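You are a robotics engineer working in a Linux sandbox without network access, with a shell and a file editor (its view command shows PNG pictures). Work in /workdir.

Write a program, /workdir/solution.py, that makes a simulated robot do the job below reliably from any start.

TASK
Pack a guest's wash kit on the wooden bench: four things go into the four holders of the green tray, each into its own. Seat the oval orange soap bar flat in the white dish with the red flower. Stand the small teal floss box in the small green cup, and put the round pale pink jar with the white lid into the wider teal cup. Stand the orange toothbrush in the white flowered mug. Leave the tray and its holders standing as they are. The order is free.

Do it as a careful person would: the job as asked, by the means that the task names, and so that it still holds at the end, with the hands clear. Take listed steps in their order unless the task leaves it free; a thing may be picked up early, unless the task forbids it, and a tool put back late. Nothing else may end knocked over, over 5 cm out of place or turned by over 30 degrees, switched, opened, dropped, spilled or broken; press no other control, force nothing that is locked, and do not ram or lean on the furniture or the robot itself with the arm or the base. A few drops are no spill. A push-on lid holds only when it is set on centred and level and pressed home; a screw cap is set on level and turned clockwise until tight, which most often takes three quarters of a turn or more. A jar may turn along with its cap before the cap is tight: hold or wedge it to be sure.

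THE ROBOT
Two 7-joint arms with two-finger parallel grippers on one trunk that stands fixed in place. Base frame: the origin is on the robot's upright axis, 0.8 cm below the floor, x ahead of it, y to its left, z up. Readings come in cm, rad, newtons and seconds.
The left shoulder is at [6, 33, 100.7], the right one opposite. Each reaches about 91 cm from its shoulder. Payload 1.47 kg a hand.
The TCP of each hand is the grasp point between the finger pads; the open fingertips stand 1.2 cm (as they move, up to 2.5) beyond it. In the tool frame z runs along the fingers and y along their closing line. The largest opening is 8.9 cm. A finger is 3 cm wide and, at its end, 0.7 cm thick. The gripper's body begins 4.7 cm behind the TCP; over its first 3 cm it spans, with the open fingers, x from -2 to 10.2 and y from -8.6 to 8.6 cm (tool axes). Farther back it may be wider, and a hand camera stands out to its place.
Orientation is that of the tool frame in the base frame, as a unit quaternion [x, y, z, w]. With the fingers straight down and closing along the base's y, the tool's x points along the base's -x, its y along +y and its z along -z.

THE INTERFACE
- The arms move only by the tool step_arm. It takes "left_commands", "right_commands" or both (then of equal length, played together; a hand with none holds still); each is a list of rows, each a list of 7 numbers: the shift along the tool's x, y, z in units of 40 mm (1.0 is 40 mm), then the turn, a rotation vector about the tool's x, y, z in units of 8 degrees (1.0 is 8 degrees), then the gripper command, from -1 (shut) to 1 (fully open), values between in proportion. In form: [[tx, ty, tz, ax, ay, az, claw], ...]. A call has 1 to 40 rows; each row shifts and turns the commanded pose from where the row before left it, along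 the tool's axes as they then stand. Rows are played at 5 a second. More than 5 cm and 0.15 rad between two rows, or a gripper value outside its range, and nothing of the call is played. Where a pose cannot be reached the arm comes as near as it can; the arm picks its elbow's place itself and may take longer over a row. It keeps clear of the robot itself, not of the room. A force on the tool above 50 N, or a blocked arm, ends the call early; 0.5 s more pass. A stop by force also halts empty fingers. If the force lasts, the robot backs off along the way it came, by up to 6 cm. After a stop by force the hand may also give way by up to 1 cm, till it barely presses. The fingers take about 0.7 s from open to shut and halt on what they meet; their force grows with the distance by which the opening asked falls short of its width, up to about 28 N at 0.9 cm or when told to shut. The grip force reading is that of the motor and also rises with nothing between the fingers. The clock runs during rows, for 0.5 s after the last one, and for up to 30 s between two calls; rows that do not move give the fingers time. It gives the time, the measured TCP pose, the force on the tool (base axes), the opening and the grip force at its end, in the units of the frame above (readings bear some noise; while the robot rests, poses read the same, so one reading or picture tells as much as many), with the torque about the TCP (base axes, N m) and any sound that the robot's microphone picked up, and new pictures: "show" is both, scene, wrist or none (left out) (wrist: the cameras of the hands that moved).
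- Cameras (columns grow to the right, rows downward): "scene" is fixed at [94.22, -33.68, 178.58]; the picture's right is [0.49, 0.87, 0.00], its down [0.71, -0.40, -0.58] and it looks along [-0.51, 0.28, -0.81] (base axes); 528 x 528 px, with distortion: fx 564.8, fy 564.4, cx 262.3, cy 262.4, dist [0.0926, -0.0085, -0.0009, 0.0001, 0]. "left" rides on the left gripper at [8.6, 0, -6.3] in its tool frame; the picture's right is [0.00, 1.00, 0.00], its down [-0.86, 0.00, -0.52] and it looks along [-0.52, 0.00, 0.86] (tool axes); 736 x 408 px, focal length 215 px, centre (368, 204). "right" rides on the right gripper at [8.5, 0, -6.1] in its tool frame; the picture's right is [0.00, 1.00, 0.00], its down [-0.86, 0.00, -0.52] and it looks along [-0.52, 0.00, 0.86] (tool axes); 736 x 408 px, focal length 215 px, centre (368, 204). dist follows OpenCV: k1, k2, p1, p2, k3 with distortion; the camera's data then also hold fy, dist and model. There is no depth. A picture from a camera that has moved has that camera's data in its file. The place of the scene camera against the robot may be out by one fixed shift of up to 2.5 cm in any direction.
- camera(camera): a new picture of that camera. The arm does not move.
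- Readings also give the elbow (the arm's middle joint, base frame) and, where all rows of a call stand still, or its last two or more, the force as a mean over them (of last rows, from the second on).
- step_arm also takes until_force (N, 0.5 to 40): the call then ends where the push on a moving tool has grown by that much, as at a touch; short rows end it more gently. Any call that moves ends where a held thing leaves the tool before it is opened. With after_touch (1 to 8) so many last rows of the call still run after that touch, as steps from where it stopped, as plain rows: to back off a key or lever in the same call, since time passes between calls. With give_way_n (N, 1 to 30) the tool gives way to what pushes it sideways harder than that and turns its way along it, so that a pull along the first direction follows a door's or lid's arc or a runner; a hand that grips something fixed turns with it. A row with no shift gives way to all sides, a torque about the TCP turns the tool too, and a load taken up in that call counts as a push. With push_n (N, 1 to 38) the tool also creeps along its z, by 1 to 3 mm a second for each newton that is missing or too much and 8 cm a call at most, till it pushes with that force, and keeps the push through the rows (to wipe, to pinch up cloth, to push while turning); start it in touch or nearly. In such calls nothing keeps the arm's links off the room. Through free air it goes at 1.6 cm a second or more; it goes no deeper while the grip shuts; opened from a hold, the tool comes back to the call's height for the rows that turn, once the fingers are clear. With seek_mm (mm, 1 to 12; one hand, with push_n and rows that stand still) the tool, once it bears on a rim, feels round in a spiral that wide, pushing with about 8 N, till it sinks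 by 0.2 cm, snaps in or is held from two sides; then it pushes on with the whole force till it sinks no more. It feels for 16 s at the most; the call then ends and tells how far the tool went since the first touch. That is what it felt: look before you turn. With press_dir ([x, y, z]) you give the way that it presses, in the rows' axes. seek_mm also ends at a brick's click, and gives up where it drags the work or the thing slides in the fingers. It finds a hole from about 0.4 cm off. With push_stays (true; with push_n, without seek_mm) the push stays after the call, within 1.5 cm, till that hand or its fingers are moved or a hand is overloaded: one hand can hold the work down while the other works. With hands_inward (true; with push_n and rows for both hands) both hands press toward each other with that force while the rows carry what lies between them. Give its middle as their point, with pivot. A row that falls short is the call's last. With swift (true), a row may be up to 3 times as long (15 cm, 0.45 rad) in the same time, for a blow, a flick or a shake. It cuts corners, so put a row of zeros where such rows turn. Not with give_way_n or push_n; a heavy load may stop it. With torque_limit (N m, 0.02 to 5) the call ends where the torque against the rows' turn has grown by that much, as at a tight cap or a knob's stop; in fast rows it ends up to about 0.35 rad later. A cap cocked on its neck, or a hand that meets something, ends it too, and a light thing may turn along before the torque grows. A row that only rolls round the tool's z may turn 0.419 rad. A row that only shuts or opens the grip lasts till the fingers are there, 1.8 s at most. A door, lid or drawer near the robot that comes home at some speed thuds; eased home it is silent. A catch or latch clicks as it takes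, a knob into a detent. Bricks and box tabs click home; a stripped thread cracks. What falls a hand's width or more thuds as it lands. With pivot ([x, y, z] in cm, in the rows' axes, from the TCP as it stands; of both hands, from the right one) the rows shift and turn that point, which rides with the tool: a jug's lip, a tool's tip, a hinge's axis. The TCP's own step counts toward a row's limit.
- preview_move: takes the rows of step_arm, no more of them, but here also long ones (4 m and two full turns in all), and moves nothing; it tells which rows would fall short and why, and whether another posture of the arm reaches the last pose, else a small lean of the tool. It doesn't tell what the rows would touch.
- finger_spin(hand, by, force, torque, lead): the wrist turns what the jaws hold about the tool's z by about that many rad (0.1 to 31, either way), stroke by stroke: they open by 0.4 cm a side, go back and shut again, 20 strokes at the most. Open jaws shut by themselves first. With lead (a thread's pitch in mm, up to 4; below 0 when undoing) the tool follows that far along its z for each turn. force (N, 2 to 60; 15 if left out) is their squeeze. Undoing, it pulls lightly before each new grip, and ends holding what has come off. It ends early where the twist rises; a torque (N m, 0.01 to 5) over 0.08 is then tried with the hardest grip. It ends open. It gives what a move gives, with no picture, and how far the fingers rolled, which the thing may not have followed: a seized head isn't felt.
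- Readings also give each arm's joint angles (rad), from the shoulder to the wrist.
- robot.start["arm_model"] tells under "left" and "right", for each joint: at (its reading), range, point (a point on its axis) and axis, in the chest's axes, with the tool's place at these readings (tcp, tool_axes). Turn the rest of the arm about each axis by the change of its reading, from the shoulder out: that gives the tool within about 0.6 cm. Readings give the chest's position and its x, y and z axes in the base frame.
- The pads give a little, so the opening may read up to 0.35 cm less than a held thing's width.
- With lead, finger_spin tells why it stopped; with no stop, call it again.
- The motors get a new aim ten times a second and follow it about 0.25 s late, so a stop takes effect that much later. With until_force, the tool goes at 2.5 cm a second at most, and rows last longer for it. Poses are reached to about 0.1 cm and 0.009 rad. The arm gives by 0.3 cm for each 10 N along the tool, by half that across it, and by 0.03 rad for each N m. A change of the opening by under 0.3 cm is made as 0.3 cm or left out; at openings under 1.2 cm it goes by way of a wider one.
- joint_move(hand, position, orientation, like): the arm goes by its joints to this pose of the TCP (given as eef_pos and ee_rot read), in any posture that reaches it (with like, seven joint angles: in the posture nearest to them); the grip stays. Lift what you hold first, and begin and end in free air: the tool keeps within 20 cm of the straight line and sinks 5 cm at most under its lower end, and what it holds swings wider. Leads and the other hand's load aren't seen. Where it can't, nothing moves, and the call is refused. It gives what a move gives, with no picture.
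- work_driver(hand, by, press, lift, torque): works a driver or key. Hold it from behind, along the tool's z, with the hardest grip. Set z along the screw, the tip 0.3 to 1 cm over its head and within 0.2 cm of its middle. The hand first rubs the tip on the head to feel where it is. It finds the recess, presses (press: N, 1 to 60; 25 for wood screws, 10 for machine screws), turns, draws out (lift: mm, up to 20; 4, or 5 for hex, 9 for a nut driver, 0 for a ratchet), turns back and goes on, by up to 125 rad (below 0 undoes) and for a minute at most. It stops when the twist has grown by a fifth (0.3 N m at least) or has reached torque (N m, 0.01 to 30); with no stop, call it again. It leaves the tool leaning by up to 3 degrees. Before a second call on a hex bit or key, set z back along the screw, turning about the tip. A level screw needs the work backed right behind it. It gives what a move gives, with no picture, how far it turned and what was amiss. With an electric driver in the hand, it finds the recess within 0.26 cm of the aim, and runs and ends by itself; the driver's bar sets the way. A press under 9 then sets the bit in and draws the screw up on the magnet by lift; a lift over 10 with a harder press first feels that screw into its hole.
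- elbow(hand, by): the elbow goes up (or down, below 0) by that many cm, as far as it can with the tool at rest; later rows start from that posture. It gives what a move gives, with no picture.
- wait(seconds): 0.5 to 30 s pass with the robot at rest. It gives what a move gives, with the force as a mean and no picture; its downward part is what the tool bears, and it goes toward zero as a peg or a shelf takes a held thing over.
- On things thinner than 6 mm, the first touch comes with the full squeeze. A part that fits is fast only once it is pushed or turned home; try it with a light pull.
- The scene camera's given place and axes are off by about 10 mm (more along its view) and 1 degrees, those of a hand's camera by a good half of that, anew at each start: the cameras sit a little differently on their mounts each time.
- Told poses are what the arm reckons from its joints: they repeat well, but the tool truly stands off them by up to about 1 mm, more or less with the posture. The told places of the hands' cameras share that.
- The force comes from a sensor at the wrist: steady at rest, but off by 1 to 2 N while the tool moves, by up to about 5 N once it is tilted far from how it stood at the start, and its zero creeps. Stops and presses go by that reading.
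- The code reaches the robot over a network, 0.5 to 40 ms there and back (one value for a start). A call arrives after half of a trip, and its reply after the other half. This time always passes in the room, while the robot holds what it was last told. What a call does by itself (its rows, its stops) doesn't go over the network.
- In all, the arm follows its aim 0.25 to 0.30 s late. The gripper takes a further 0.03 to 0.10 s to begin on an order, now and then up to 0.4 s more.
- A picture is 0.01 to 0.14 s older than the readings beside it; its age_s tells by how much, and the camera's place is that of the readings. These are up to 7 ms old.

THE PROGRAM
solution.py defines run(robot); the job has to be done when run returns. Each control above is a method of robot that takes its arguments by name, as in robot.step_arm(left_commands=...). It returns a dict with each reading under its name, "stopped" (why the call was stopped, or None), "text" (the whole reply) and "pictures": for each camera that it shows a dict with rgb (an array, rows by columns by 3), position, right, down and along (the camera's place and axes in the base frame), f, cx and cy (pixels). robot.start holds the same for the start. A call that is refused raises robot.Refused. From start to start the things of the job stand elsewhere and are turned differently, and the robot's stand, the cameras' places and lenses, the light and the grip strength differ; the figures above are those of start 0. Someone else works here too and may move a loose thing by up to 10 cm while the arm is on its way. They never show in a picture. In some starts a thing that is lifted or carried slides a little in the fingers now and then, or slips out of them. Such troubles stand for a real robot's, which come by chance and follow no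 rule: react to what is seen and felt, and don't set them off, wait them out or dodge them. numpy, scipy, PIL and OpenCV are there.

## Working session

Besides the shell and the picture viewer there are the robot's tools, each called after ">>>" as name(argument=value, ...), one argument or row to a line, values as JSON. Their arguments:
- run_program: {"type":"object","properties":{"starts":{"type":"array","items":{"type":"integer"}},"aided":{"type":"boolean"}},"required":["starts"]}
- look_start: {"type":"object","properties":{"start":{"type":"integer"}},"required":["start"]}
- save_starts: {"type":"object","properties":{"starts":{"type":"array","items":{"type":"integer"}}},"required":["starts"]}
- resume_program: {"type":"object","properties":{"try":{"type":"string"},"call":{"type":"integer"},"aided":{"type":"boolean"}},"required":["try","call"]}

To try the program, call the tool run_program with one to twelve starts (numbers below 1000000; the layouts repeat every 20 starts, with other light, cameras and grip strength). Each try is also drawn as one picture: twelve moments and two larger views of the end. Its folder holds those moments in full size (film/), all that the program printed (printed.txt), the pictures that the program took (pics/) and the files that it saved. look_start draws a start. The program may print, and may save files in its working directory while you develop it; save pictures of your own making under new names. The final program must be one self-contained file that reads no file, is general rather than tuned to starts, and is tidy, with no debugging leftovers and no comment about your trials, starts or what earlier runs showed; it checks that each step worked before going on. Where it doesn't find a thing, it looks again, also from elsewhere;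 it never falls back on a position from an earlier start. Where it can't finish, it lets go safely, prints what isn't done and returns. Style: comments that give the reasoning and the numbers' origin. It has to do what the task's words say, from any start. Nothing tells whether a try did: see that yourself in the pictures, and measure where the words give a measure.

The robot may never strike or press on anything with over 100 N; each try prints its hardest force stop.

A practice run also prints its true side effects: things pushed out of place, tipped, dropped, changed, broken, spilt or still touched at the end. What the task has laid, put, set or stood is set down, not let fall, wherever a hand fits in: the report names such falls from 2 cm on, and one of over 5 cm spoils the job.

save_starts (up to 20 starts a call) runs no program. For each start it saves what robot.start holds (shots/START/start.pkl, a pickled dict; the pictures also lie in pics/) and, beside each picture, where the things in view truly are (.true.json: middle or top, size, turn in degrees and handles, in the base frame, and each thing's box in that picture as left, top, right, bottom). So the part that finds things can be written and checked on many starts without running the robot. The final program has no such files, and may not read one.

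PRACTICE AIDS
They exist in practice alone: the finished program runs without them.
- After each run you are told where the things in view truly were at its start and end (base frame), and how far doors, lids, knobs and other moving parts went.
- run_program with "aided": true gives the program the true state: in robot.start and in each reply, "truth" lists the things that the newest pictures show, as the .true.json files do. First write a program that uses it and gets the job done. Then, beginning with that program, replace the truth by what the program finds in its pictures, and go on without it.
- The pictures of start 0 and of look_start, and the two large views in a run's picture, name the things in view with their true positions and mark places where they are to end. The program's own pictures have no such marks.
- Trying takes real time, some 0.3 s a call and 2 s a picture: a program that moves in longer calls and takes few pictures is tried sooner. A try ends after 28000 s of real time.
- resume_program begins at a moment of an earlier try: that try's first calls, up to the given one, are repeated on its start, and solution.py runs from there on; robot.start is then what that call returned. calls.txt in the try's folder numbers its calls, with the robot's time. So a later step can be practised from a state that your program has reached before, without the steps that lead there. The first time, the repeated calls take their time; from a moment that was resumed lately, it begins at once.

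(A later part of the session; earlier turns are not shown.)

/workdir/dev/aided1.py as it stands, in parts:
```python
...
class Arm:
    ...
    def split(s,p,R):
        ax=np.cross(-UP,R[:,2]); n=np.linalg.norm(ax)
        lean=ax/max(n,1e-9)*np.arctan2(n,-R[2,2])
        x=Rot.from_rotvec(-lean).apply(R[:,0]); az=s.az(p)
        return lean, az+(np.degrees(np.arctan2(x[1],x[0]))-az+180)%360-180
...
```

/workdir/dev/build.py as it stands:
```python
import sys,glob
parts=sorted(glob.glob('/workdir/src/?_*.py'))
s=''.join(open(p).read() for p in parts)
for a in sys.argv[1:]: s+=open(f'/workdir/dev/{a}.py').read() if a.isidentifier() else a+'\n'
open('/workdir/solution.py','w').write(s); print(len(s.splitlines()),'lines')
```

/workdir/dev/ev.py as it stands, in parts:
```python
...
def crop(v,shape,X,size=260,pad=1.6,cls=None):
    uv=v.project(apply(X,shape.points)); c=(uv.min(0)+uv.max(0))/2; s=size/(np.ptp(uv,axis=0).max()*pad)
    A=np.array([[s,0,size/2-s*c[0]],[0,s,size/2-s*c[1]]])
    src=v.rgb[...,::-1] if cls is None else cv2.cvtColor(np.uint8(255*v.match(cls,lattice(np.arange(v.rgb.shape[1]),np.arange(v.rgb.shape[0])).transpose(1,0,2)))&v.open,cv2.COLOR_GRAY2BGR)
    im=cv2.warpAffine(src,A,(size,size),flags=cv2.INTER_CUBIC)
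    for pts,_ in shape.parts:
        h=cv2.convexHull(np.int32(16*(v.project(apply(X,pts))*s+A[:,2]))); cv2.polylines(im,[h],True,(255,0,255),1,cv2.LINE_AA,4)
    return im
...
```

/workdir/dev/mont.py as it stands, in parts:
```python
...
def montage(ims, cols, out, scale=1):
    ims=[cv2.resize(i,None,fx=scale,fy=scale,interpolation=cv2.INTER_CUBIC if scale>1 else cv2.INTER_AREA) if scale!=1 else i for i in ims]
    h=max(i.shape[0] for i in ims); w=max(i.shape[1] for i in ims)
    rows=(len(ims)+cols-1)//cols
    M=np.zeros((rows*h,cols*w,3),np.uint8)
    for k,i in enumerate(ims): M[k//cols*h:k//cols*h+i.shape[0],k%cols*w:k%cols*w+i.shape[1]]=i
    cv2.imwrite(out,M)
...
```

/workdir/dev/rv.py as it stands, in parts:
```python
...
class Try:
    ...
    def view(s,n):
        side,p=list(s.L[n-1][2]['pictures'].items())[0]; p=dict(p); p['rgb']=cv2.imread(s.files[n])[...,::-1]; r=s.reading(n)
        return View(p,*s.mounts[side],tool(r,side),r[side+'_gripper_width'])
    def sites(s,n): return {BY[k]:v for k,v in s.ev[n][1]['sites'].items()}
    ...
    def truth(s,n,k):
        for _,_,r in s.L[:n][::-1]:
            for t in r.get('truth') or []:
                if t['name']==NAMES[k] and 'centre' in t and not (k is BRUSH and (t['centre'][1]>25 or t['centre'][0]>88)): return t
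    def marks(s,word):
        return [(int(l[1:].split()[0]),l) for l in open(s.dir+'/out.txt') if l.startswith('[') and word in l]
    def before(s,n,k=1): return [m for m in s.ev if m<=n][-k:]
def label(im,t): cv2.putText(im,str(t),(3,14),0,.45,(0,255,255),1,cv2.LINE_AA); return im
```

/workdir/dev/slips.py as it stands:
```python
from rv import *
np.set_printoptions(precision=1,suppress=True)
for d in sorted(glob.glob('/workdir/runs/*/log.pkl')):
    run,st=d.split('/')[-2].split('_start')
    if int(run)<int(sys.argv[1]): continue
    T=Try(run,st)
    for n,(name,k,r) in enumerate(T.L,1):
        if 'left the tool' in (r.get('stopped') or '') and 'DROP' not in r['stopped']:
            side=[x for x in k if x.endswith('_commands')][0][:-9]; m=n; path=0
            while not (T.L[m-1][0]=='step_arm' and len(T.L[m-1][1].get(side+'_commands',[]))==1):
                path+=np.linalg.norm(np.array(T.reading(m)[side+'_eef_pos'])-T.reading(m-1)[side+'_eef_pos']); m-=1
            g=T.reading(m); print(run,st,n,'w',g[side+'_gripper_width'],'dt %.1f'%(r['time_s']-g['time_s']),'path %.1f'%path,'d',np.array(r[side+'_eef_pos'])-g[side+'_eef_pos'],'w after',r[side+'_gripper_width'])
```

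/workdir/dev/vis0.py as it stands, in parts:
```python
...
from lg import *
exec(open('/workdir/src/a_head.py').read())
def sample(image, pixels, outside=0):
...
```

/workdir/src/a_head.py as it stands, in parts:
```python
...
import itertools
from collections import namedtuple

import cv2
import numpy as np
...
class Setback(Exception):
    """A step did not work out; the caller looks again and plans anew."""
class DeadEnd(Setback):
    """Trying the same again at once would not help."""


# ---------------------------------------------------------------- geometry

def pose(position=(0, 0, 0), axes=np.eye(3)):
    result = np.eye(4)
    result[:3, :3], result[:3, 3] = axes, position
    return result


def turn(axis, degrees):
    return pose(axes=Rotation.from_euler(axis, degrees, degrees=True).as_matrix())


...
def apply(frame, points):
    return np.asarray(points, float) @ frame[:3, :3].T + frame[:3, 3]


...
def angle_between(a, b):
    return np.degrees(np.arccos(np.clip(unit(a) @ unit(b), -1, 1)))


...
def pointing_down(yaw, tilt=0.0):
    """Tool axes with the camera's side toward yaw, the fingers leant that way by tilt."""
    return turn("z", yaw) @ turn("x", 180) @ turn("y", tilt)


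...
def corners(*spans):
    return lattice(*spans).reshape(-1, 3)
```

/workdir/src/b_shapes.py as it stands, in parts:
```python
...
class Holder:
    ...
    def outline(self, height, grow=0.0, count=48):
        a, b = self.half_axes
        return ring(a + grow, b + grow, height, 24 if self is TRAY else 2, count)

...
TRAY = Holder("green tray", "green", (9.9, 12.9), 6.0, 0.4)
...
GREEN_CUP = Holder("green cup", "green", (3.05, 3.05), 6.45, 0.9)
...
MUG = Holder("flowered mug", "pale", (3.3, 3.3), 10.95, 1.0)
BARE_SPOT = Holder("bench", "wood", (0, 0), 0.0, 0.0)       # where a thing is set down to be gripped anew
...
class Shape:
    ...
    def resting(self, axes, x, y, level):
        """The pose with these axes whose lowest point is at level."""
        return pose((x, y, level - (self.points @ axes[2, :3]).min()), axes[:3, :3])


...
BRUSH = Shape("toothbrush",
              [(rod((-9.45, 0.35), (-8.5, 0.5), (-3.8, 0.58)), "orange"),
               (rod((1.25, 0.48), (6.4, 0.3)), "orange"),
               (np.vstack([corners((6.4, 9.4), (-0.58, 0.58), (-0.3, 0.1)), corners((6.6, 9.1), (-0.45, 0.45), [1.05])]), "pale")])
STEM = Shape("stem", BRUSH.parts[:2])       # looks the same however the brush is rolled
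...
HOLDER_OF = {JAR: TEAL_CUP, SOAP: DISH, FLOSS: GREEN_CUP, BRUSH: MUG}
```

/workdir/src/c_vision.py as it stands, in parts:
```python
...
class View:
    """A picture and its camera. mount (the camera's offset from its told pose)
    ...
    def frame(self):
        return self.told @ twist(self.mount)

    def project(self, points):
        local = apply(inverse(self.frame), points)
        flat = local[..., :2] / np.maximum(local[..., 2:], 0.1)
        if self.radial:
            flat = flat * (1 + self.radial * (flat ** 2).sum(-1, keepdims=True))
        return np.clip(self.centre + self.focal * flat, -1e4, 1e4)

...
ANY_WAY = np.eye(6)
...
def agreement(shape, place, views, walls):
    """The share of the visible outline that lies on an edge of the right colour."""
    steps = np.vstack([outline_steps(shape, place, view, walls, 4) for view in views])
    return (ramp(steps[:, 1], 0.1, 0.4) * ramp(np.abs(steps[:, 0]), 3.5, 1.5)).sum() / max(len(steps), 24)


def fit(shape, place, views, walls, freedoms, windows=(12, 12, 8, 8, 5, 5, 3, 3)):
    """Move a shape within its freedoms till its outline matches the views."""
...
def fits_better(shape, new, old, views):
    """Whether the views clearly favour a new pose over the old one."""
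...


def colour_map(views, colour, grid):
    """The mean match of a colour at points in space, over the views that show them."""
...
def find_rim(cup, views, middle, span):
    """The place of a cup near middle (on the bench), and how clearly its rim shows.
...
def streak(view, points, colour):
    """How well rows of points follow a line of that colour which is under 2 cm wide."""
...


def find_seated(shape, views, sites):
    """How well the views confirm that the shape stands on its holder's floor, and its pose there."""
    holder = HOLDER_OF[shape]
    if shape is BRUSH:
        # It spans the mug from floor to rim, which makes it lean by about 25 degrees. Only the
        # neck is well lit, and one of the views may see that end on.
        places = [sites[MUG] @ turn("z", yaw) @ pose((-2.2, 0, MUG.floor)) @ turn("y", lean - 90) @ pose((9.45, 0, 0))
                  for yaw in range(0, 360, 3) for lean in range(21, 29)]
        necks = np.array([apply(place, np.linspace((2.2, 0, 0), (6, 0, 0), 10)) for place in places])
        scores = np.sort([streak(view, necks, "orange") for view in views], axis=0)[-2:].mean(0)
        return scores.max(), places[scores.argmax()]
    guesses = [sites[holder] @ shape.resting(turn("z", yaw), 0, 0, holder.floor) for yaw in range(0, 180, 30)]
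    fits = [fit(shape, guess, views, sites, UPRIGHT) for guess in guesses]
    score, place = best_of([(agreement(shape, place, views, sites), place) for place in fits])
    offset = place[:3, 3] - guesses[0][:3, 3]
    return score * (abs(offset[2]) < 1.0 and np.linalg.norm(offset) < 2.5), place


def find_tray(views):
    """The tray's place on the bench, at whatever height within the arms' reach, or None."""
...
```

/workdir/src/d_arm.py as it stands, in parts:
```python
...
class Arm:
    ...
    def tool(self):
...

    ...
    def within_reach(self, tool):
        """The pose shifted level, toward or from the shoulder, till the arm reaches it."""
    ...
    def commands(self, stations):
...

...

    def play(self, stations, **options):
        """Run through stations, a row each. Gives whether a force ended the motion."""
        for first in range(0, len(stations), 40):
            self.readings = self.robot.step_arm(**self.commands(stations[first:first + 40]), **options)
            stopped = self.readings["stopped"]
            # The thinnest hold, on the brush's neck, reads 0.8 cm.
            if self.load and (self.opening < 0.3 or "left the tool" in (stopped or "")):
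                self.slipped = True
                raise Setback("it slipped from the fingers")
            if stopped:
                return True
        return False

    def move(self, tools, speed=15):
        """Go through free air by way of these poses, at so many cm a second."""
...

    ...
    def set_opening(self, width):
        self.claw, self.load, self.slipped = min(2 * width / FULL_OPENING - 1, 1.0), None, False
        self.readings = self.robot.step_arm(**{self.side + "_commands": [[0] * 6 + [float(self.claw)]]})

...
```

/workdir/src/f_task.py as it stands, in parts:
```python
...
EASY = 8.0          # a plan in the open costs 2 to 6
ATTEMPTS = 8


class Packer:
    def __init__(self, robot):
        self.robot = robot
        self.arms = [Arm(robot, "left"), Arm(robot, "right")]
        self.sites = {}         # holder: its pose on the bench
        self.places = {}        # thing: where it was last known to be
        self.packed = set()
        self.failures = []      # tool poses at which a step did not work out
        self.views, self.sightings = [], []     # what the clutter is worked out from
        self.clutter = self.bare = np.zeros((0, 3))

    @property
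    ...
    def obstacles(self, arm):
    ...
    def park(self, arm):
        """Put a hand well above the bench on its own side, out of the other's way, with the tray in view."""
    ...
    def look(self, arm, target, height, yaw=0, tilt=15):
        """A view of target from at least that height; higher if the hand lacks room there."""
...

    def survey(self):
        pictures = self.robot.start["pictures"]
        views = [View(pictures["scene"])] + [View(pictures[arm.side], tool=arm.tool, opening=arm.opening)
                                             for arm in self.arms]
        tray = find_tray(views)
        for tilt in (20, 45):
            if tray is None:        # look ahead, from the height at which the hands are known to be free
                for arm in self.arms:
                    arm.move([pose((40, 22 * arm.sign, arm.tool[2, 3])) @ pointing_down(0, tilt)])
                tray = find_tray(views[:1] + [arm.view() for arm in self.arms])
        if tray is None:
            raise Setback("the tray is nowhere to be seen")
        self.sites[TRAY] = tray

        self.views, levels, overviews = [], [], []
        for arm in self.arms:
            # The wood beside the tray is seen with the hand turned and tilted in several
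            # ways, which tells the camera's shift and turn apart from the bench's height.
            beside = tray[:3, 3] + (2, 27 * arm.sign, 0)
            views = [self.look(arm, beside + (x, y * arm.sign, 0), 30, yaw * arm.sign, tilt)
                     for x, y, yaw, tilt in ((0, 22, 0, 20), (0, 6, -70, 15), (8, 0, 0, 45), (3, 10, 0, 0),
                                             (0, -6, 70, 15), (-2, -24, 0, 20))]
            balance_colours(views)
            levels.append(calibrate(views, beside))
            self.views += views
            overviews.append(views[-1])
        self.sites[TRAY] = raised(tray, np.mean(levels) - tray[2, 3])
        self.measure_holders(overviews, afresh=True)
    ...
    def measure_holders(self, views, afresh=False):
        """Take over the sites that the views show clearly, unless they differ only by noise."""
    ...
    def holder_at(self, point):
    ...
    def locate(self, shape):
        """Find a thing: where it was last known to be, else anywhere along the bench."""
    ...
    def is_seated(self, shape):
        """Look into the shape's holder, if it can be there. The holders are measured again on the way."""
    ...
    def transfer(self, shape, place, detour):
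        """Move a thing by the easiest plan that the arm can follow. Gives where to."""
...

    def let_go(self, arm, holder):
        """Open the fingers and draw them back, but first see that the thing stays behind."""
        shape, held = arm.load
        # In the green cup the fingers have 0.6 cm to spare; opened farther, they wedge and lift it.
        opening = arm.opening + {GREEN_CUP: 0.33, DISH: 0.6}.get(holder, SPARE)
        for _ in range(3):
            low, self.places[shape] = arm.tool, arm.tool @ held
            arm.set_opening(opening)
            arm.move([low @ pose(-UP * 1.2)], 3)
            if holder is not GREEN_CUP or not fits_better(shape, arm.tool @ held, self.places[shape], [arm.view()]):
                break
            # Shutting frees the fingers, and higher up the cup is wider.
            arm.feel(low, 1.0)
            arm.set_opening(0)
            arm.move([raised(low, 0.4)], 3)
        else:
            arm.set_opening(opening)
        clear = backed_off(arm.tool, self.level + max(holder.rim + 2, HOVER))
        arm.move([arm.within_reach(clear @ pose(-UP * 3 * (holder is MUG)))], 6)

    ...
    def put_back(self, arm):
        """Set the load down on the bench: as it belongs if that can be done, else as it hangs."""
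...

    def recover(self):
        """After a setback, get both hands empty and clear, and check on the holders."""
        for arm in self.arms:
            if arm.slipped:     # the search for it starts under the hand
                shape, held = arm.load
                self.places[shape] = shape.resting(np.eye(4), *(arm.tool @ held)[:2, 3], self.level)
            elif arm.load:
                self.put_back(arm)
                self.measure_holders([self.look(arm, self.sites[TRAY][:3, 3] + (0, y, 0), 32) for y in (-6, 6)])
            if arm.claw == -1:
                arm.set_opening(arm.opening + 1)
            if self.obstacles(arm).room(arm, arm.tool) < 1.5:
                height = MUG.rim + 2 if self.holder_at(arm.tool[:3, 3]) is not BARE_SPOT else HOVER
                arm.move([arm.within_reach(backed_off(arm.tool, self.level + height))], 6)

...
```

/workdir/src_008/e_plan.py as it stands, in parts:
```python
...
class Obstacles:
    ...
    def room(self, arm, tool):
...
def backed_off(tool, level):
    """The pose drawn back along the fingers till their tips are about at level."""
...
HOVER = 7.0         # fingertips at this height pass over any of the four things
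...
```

```bash
cd /workdir/dev && python slips.py 9; cat > t1.py <<'E'
from rv import *
np.set_printoptions(precision=2,suppress=True)
for d in sorted(glob.glob('/workdir/runs/01[23]*/log.pkl')):
    run,st=d.split('/')[-2].split('_start'); T=Try(run,st)
    for n,l in T.marks('seated toothbrush')[:1]:
        V=[T.view(m) for m in T.before(n,3)]; S=T.sites(T.before(n)[0]); s,X=find_seated(BRUSH,V,S)
        neck=apply(X,np.linspace((2.2,0,0),(6,0,0),10))
        print(T.tag,f'{s:.2f}',np.array([streak(v,neck,'orange') for v in V]),np.array([angle_between(X[:3,0],v.frame[:3,3]-neck[5]) for v in V]), f'{agreement(BRUSH,X,V,S):.2f} {agreement(STEM,fit(STEM,X,V,S,ANY_WAY,(5,5,3,3)),V,S):.2f}')
E
python t1.py
```

```text
012 111 133 w 0.82 dt 4.6 path 16.1 d [ 0.7  9.6 12.1] w after 0.0
012 112 41 w 5.22 dt 1.5 path 2.5 d [-0.   0.   2.5] w after 1.29
012 112 87 w 6.33 dt 3.4 path 8.6 d [-2.2 -5.6  2.9] w after 0.0
012 112 180 w 0.81 dt 4.7 path 22.8 d [ 1.5 18.3 11.2] w after 0.0
012 112 195 w 0.81 dt 2.1 path 2.5 d [-0.  -0.   2.5] w after 0.0
012/100 1.00 [1.   0.66 1.  ] [49.08 30.6  40.28] 0.51 0.62
012/107 1.00 [1.   1.   0.01] [54.55 29.5  24.32] 0.32 0.50
012/108 0.99 [1.   0.7  0.98] [42.65 30.35 42.2 ] 0.62 0.56
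012/111 1.00 [1.   1.   0.38] [54.08 29.14 24.1 ] 0.38 0.52
012/112 1.00 [1.   1.   0.44] [56.26 30.23 24.29] 0.39 0.52
012/113 0.98 [0.98 0.98 0.07] [54.27 28.59 22.81] 0.29 0.44
012/114 1.00 [1.   0.71 0.99] [46.58 32.13 42.58] 0.63 0.60
012/116 1.00 [0. 1. 1.] [ 5.15 30.34 59.86] 0.33 0.38
012/117 1.00 [1.   0.67 1.  ] [40.17 32.35 47.  ] 0.55 0.62
012/118 1.00 [0. 1. 1.] [ 7.44 29.49 59.46] 0.27 0.38
013/120 1.00 [1.  0.8 1. ] [47.67 32.05 40.9 ] 0.68 0.67
013/123 1.00 [1.  0.7 1. ] [45.41 33.07 44.9 ] 0.51 0.56
013/129 1.00 [1.   0.72 1.  ] [41.78 30.5  44.54] 0.61 0.58
013/132 0.74 [0.38 0.71 0.78] [62.84 37.51 23.43] 0.09 0.31
013/138 1.00 [0. 1. 1.] [11.09 27.8  59.01] 0.35 0.50
```

```bash
cd /workdir/dev && cat > t1.py <<'E'
from rv import *
ims=[]
for run,st in ((12,107),(12,100),(12,116),(13,132)):
    T=Try(run,st)
    for n,l in T.marks('seated toothbrush')[:1]:
        V=[T.view(m) for m in T.before(n,3)]; S=T.sites(T.before(n)[0]); s,X=find_seated(BRUSH,V,S)
        ims+=[label(crop(v,STEM,X,300,2.2),T.tag) for v in V]
montage(ims,3,'/workdir/view/a.png')
E
python t1.py
```

```text
(no output)
```

View /workdir/view/a.png

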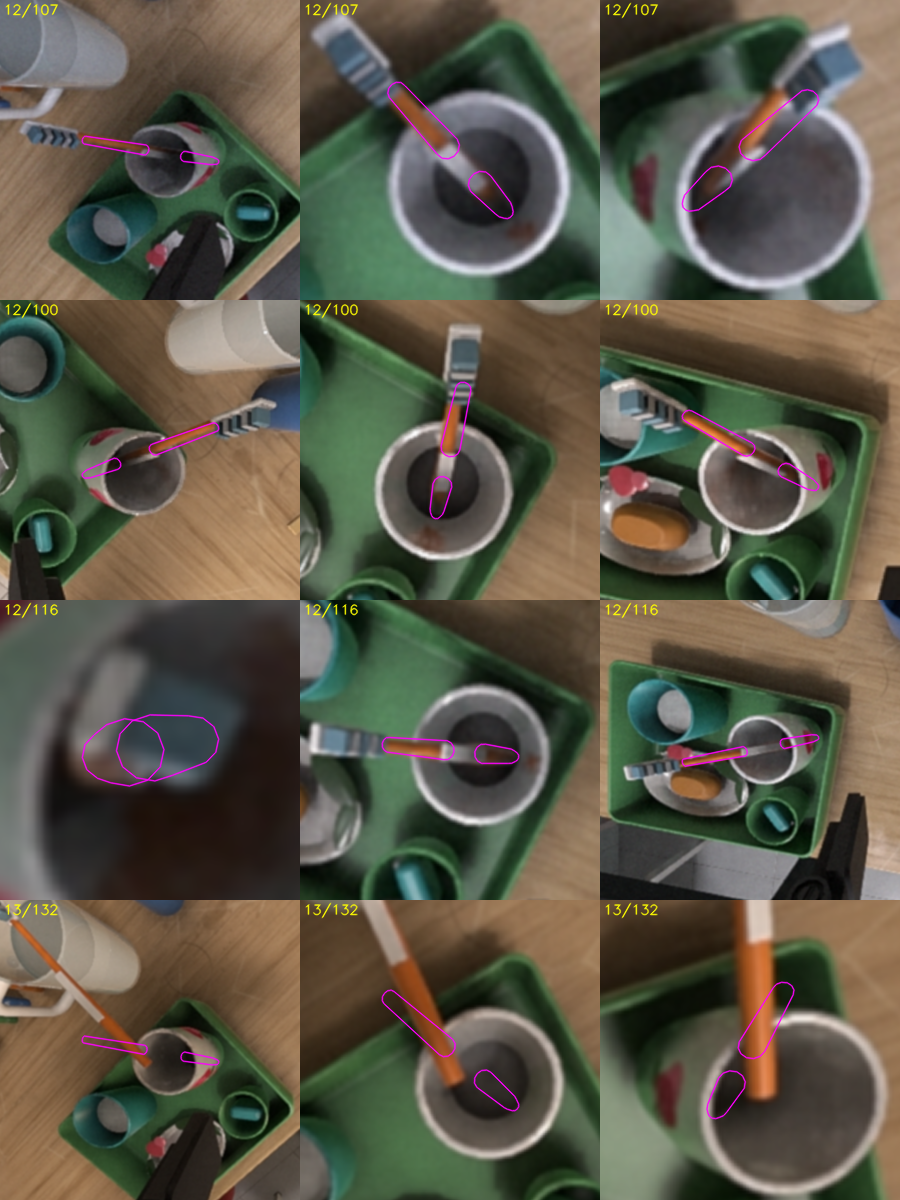

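```bash
cd /workdir && python - <<'E'
import re
p='src/c_vision.py'; s=open(p).read()
old=s[s.index("        # It spans the mug from floor to rim"):s.index("    guesses = [sites[holder] @ shape.resting")]
new='''        # It spans the mug from floor to rim, which makes it lean by about 25 degrees. Only neck
        # and head are well lit, and from one of the views the head may hide the neck.
        places = [sites[MUG] @ turn("z", yaw) @ pose((-2.2, 0, MUG.floor)) @ turn("y", lean - 90) @ pose((9.45, 0, 0))
                  for yaw in range(0, 360, 3) for lean in range(21, 29)]
        necks, heads = (np.array([apply(place, corners(np.linspace(*span, 10), [0], [0])) for place in places])
                        for span in ((2.2, 5.5), (7, 9)))
        scores = np.sort([streak(view, necks, "orange") for view in views], axis=0)[-2:].mean(0)
        scores *= colour_map(views, "pale", heads).mean(1)
        return scores.max(), places[scores.argmax()]
'''
s=s.replace(old,new); open(p,'w').write(s)
E
cd dev && cat > t1.py <<'E'
from rv import *
np.set_printoptions(precision=2,suppress=True)
for d in sorted(glob.glob('/workdir/runs/01[23]*/log.pkl')):
    run,st=d.split('/')[-2].split('_start'); T=Try(run,st)
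    for n,l in T.marks('seated toothbrush')[:2]:
        V=[T.view(m) for m in T.before(n,3)]; S=T.sites(T.before(n)[0]); s,X=find_seated(BRUSH,V,S)
        print(T.tag,f'{s:.2f}',X[:3,3]-T.truth(n,BRUSH)['centre'],end=' | ')
    print()
E
python t1.py
```

```text
012/100 0.94 [ 0.17 -0.03 -0.42] | 012/100 0.95 [ 0.14  0.07 -0.42] | 
012/107 0.93 [ 0.26 -0.09 -0.37] | 012/107 0.92 [ 0.26 -0.09 -0.37] | 
012/108 0.92 [ 0.14  0.23 -0.38] | 012/108 0.92 [ 0.14  0.23 -0.38] | 
012/111 1.00 [-0.27 -0.36 -0.19] | 012/111 1.00 [-0.41 -0.38 -0.12] | 
012/112 1.00 [-0.36 -0.37 -0.12] | 012/112 1.00 [-0.21 -0.34 -0.19] | 
012/113 0.94 [ 0.11  0.02 -0.43] | 012/113 0.95 [-0.06  0.07 -0.36] | 
012/114 0.93 [ 0.18  0.23 -0.37] | 012/114 0.94 [ 0.13  0.32 -0.37] | 
012/116 0.89 [-0.01 -0.29 -0.15] | 012/116 0.88 [ 0.06 -0.27 -0.15] | 
012/117 0.95 [ 0.11  0.16 -0.4 ] | 012/117 0.94 [ 0.11  0.16 -0.4 ] | 
012/118 0.98 [-0.14  0.03 -0.3 ] | 012/118 0.97 [ 0.01 -0.41 -0.11] | 
013/120 0.93 [ 0.16  0.18 -0.48] | 013/120 0.93 [ 0.16  0.18 -0.48] | 
013/123 0.93 [ 0.04  0.18 -0.46] | 013/123 0.91 [ 0.04  0.18 -0.46] | 

013/129 0.94 [ 0.06  0.05 -0.5 ] | 013/129 0.94 [ 0.06  0.05 -0.5 ] | 
013/132 0.21 [-9.21 -0.44 -2.71] | 013/132 0.20 [-9.21 -0.44 -2.71] | 
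013/138 0.93 [ 0.07 -0.53 -0.23] | 013/138 0.91 [-0.07 -0.09 -0.42] | 
```

```bash
cd /workdir/dev && cat > t1.py <<'E'
from rv import *
np.set_printoptions(precision=2,suppress=True); ims=[]
for d in sorted(glob.glob('/workdir/runs/01[23]*/log.pkl')):
    run,st=d.split('/')[-2].split('_start'); T=Try(run,st)
    for n,l in T.marks('stays')[:2]:
        v=T.view(n); S=T.sites(n); p=S[GREEN_CUP][:3,3]; up=-1.2*v.tool[:3,2]
        r=[find_rim(GREEN_CUP,[v],p+k*up,0.4) for k in (0,1)]
        print(T.tag,[(f'{s:.2f}',X[:2,3]-p[:2]) for X,s in r])
        if len(ims)<4:
            im=v.rgb[...,::-1].copy()
            for (X,s),c in zip(r,((0,255,255),(0,0,255))):
                for q in v.project(apply(X,GREEN_CUP.outline(GREEN_CUP.rim))): cv2.circle(im,tuple(np.int32(q)),1,c,-1)
            ims.append(im[:,168:568])
montage(ims,4,'/workdir/view/a.png')
E
python t1.py
```

```text
012/100 [('0.88', array([0.16, 0.12])), ('0.17', array([0.56, 0.08]))]
012/107 [('0.78', array([0.12, 0.2 ])), ('0.20', array([-0.64,  0.2 ]))]
012/108 [('0.69', array([0.16, 0.2 ])), ('0.13', array([ 0.24, -0.48]))]
012/111 [('0.71', array([ 0.2 , -0.04])), ('0.15', array([0.23, 0.44]))]
012/112 [('0.79', array([0.08, 0.12])), ('0.09', array([-0.48,  0.24]))]
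012/113 [('0.83', array([0.  , 0.16])), ('0.11', array([0.53, 0.04]))]
012/114 [('0.65', array([0.12, 0.2 ])), ('0.20', array([-0.53,  0.13]))]
012/116 [('0.84', array([0.08, 0.16])), ('0.17', array([ 0.48, -0.69]))]
012/117 [('0.67', array([0.08, 0.08])), ('0.09', array([ 0.11, -0.44]))]
012/118 [('0.77', array([0.24, 0.08])), ('0.16', array([-0.3 ,  0.12]))]
013/120 [('0.76', array([-0.08,  0.16])), ('0.17', array([-0.68,  0.12]))]
013/123 [('0.82', array([0.12, 0.  ])), ('0.14', array([ 0.2 , -0.28]))]
013/125 [('0.62', array([0.24, 0.16])), ('0.15', array([-0.08, -0.24]))]
013/129 [('0.74', array([0.08, 0.  ])), ('0.14', array([0.2 , 0.16]))]
013/132 [('0.81', array([0.04, 0.12])), ('0.13', array([-0.44,  0.24]))]
013/138 [('0.76', array([0.16, 0.08])), ('0.15', array([ 0.44, -0.04]))]
```

View /workdir/view/a.png

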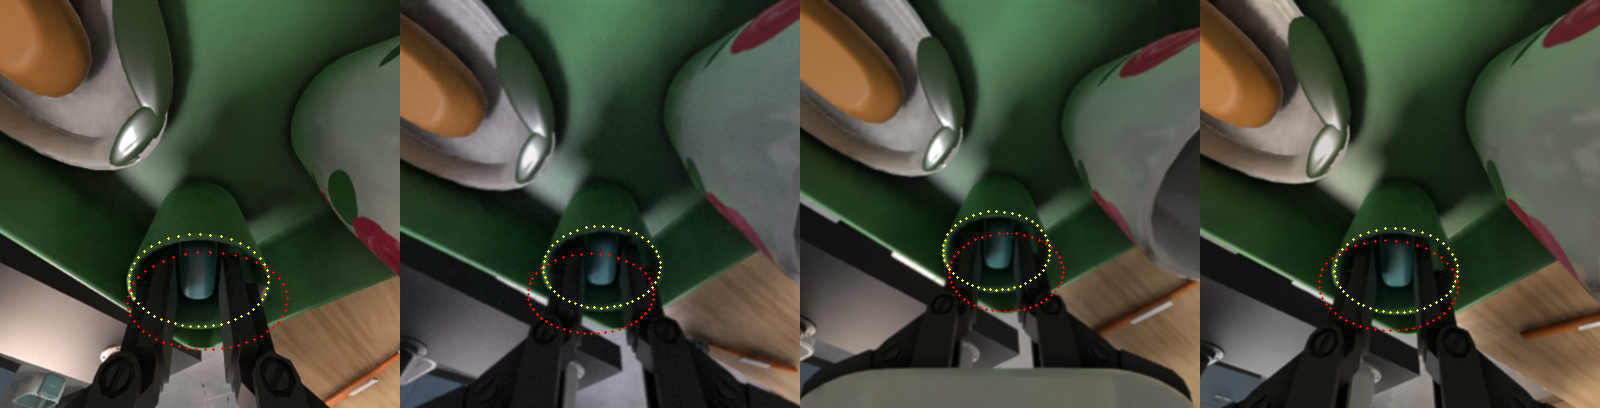

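```bash
cd /workdir && cp -r src src_013 && python - <<'E'
p='src/f_task.py'; s=open(p).read()
def rep(a,b,n=1):
    global s
    assert s.count(a)>=1,a
    s=s.replace(a,b)
rep('''            if holder is not GREEN_CUP or not fits_better(shape, arm.tool @ held, self.places[shape], [arm.view()]):
''','''            if holder is not GREEN_CUP or not self.came_along(holder, arm.view(), (arm.tool - low)[:3, 3]):
''')
rep('''    def let_go(self, arm, holder):
        """Open the fingers and draw them back, but first see that the thing stays behind."""''','''    def came_along(self, cup, view, shift):
        """Whether the cup's rim shows more clearly shifted with the hand than at its site."""
        stayed, lifted = (find_rim(cup, [view], self.sites[cup][:3, 3] + way, 0.6)[1] for way in (0, shift))
        return lifted > stayed + 0.1

    def let_go(self, arm, holder):
        """Open the fingers and draw them back, but first see that they are free."""''')
rep('''        self.clutter = self.bare = np.zeros((0, 3))
''','''        self.clutter = self.bare = np.zeros((0, 3))
''')
old=s[s.index("    def survey(self):"):s.index("        self.views, levels, overviews = [], [], []")]
new='''    def spot_tray(self):
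        """The tray's rough place: from where the hands are, else looking farther ahead."""
        scene = View(self.robot.camera(camera="scene")["pictures"]["scene"])
        for tilt in (0, 20, 45):
            for arm in self.arms if tilt else ():       # at their present height the hands are free
                arm.move([pose((40, 22 * arm.sign, arm.tool[2, 3])) @ pointing_down(0, tilt)])
            tray = find_tray([scene] + [arm.view() for arm in self.arms])
            if tray is not None:
                return tray
        raise Setback("the tray is nowhere to be seen")

    def survey(self, height):
        """Calibrate the hand cameras from that height, and find the bench's top and what is on it."""
        for arm in self.arms:
            arm.mount[:] = 0
        tray = self.sites[TRAY] = self.spot_tray()
'''
rep(old,new)
rep("self.look(arm, beside + (x, y * arm.sign, 0), 30, yaw * arm.sign, tilt)","self.look(arm, beside + (x, y * arm.sign, 0), height, yaw * arm.sign, tilt)")
old=s[s.index("    def recover(self):"):]
new='''    def free_hand(self, arm):
        """Get a hand empty and clear of what is round it."""
        if arm.slipped:     # the search for the thing starts under the hand
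            shape, held = arm.load
            self.places[shape] = shape.resting(np.eye(4), *(arm.tool @ held)[:2, 3], self.level)
        elif arm.load:
            self.put_back(arm)
            self.measure_holders([self.look(arm, self.sites[TRAY][:3, 3] + (0, y, 0), 32) for y in (-6, 6)])
        if arm.claw == -1:
            arm.set_opening(arm.opening + 1)
        if self.obstacles(arm).room(arm, arm.tool) < 1.5:
            height = HOVER if self.holder_at(arm.tool[:3, 3]) is BARE_SPOT else MUG.rim + 2
            arm.move([arm.within_reach(backed_off(arm.tool, self.level + height))], 6)

    def recover(self):
        """Free both hands after a setback. That may meet with setbacks of its own."""
        for arm in self.arms:
            for _ in range(3):
                with reporting(f"The {arm.side} hand"):
                    self.free_hand(arm)
                    break

    def pack(self, shape):
        """See to it that a thing is in its holder. Gives whether anything had to be handled."""
        self.packed.discard(shape)
        handled, detour = False, 3
        for attempt in range(ATTEMPTS + 1):
            try:
                if self.is_seated(shape):
                    self.packed.add(shape)
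                if shape in self.packed or attempt == ATTEMPTS:
                    break
                holder = self.transfer(shape, self.locate(shape), detour)
                # One detour is not followed by another while there is any direct way.
                handled, detour = True, 100 if holder is BARE_SPOT else 3
            except Setback as trouble:
                print(f"The {shape.name}: {trouble}.")
                if isinstance(trouble, DeadEnd):
                    break
                handled, detour = True, 3
                self.recover()
        return handled

    def pack_all(self):
        for height in (30, 26, 34):
            with reporting("The survey"):
                self.survey(height)
                break
        else:
            return
        # Handling one thing may upset another, so the job ends with a round that only looks.
        for _ in range(ROUNDS):
            if not any([self.pack(shape) for shape in HOLDER_OF]):
                break
        for arm in self.arms:
            with reporting(f"The {arm.side} hand"):
                self.park(arm)


def run(robot):
    packer = Packer(robot)
    packer.pack_all()
    for shape, holder in HOLDER_OF.items():
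        if shape in packer.packed:
            print(f"Done: the {shape.name} is in the {holder.name}.")
        else:
            print(f"NOT done: the {shape.name} was not seen seated in the {holder.name}.")
'''
rep(old,new)
rep("ATTEMPTS = 8\n","ATTEMPTS = 8        # at one thing, in one round\nROUNDS = 3\n")
open(p,'w').write(s)

p='src/a_head.py'; s=open(p).read()
rep("from collections import namedtuple\n","from collections import namedtuple\nfrom contextlib import contextmanager\n")
rep('''    """Trying the same again at once would not help."""
''','''    """Trying the same again at once would not help."""


@contextmanager
def reporting(subject):
    """Print a setback and go on after the block."""
    try:
        yield
    except Setback as trouble:
        print(f"{subject}: {trouble}.")
''')
open(p,'w').write(s)

p='src/d_arm.py'; s=open(p).read()
rep('''    def play(self, stations, **options):''','''    def step(self, **arguments):
        try:
            self.readings = self.robot.step_arm(**arguments)
        except self.robot.Refused as refusal:
            raise Setback(f"the robot refused a move ({refusal})") from None

    def play(self, stations, **options):''')
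rep("self.readings = self.robot.step_arm(**self.commands(stations[first:first + 40]), **options)","self.step(**self.commands(stations[first:first + 40]), **options)")
rep('''self.readings = self.robot.step_arm(**{self.side + "_commands": [[0] * 6 + [float(self.claw)]]})''','''self.step(**{self.side + "_commands": [[0] * 6 + [float(self.claw)]]})''')
open(p,'w').write(s)
E
python dev/build.py
```

```text
1432 lines
```

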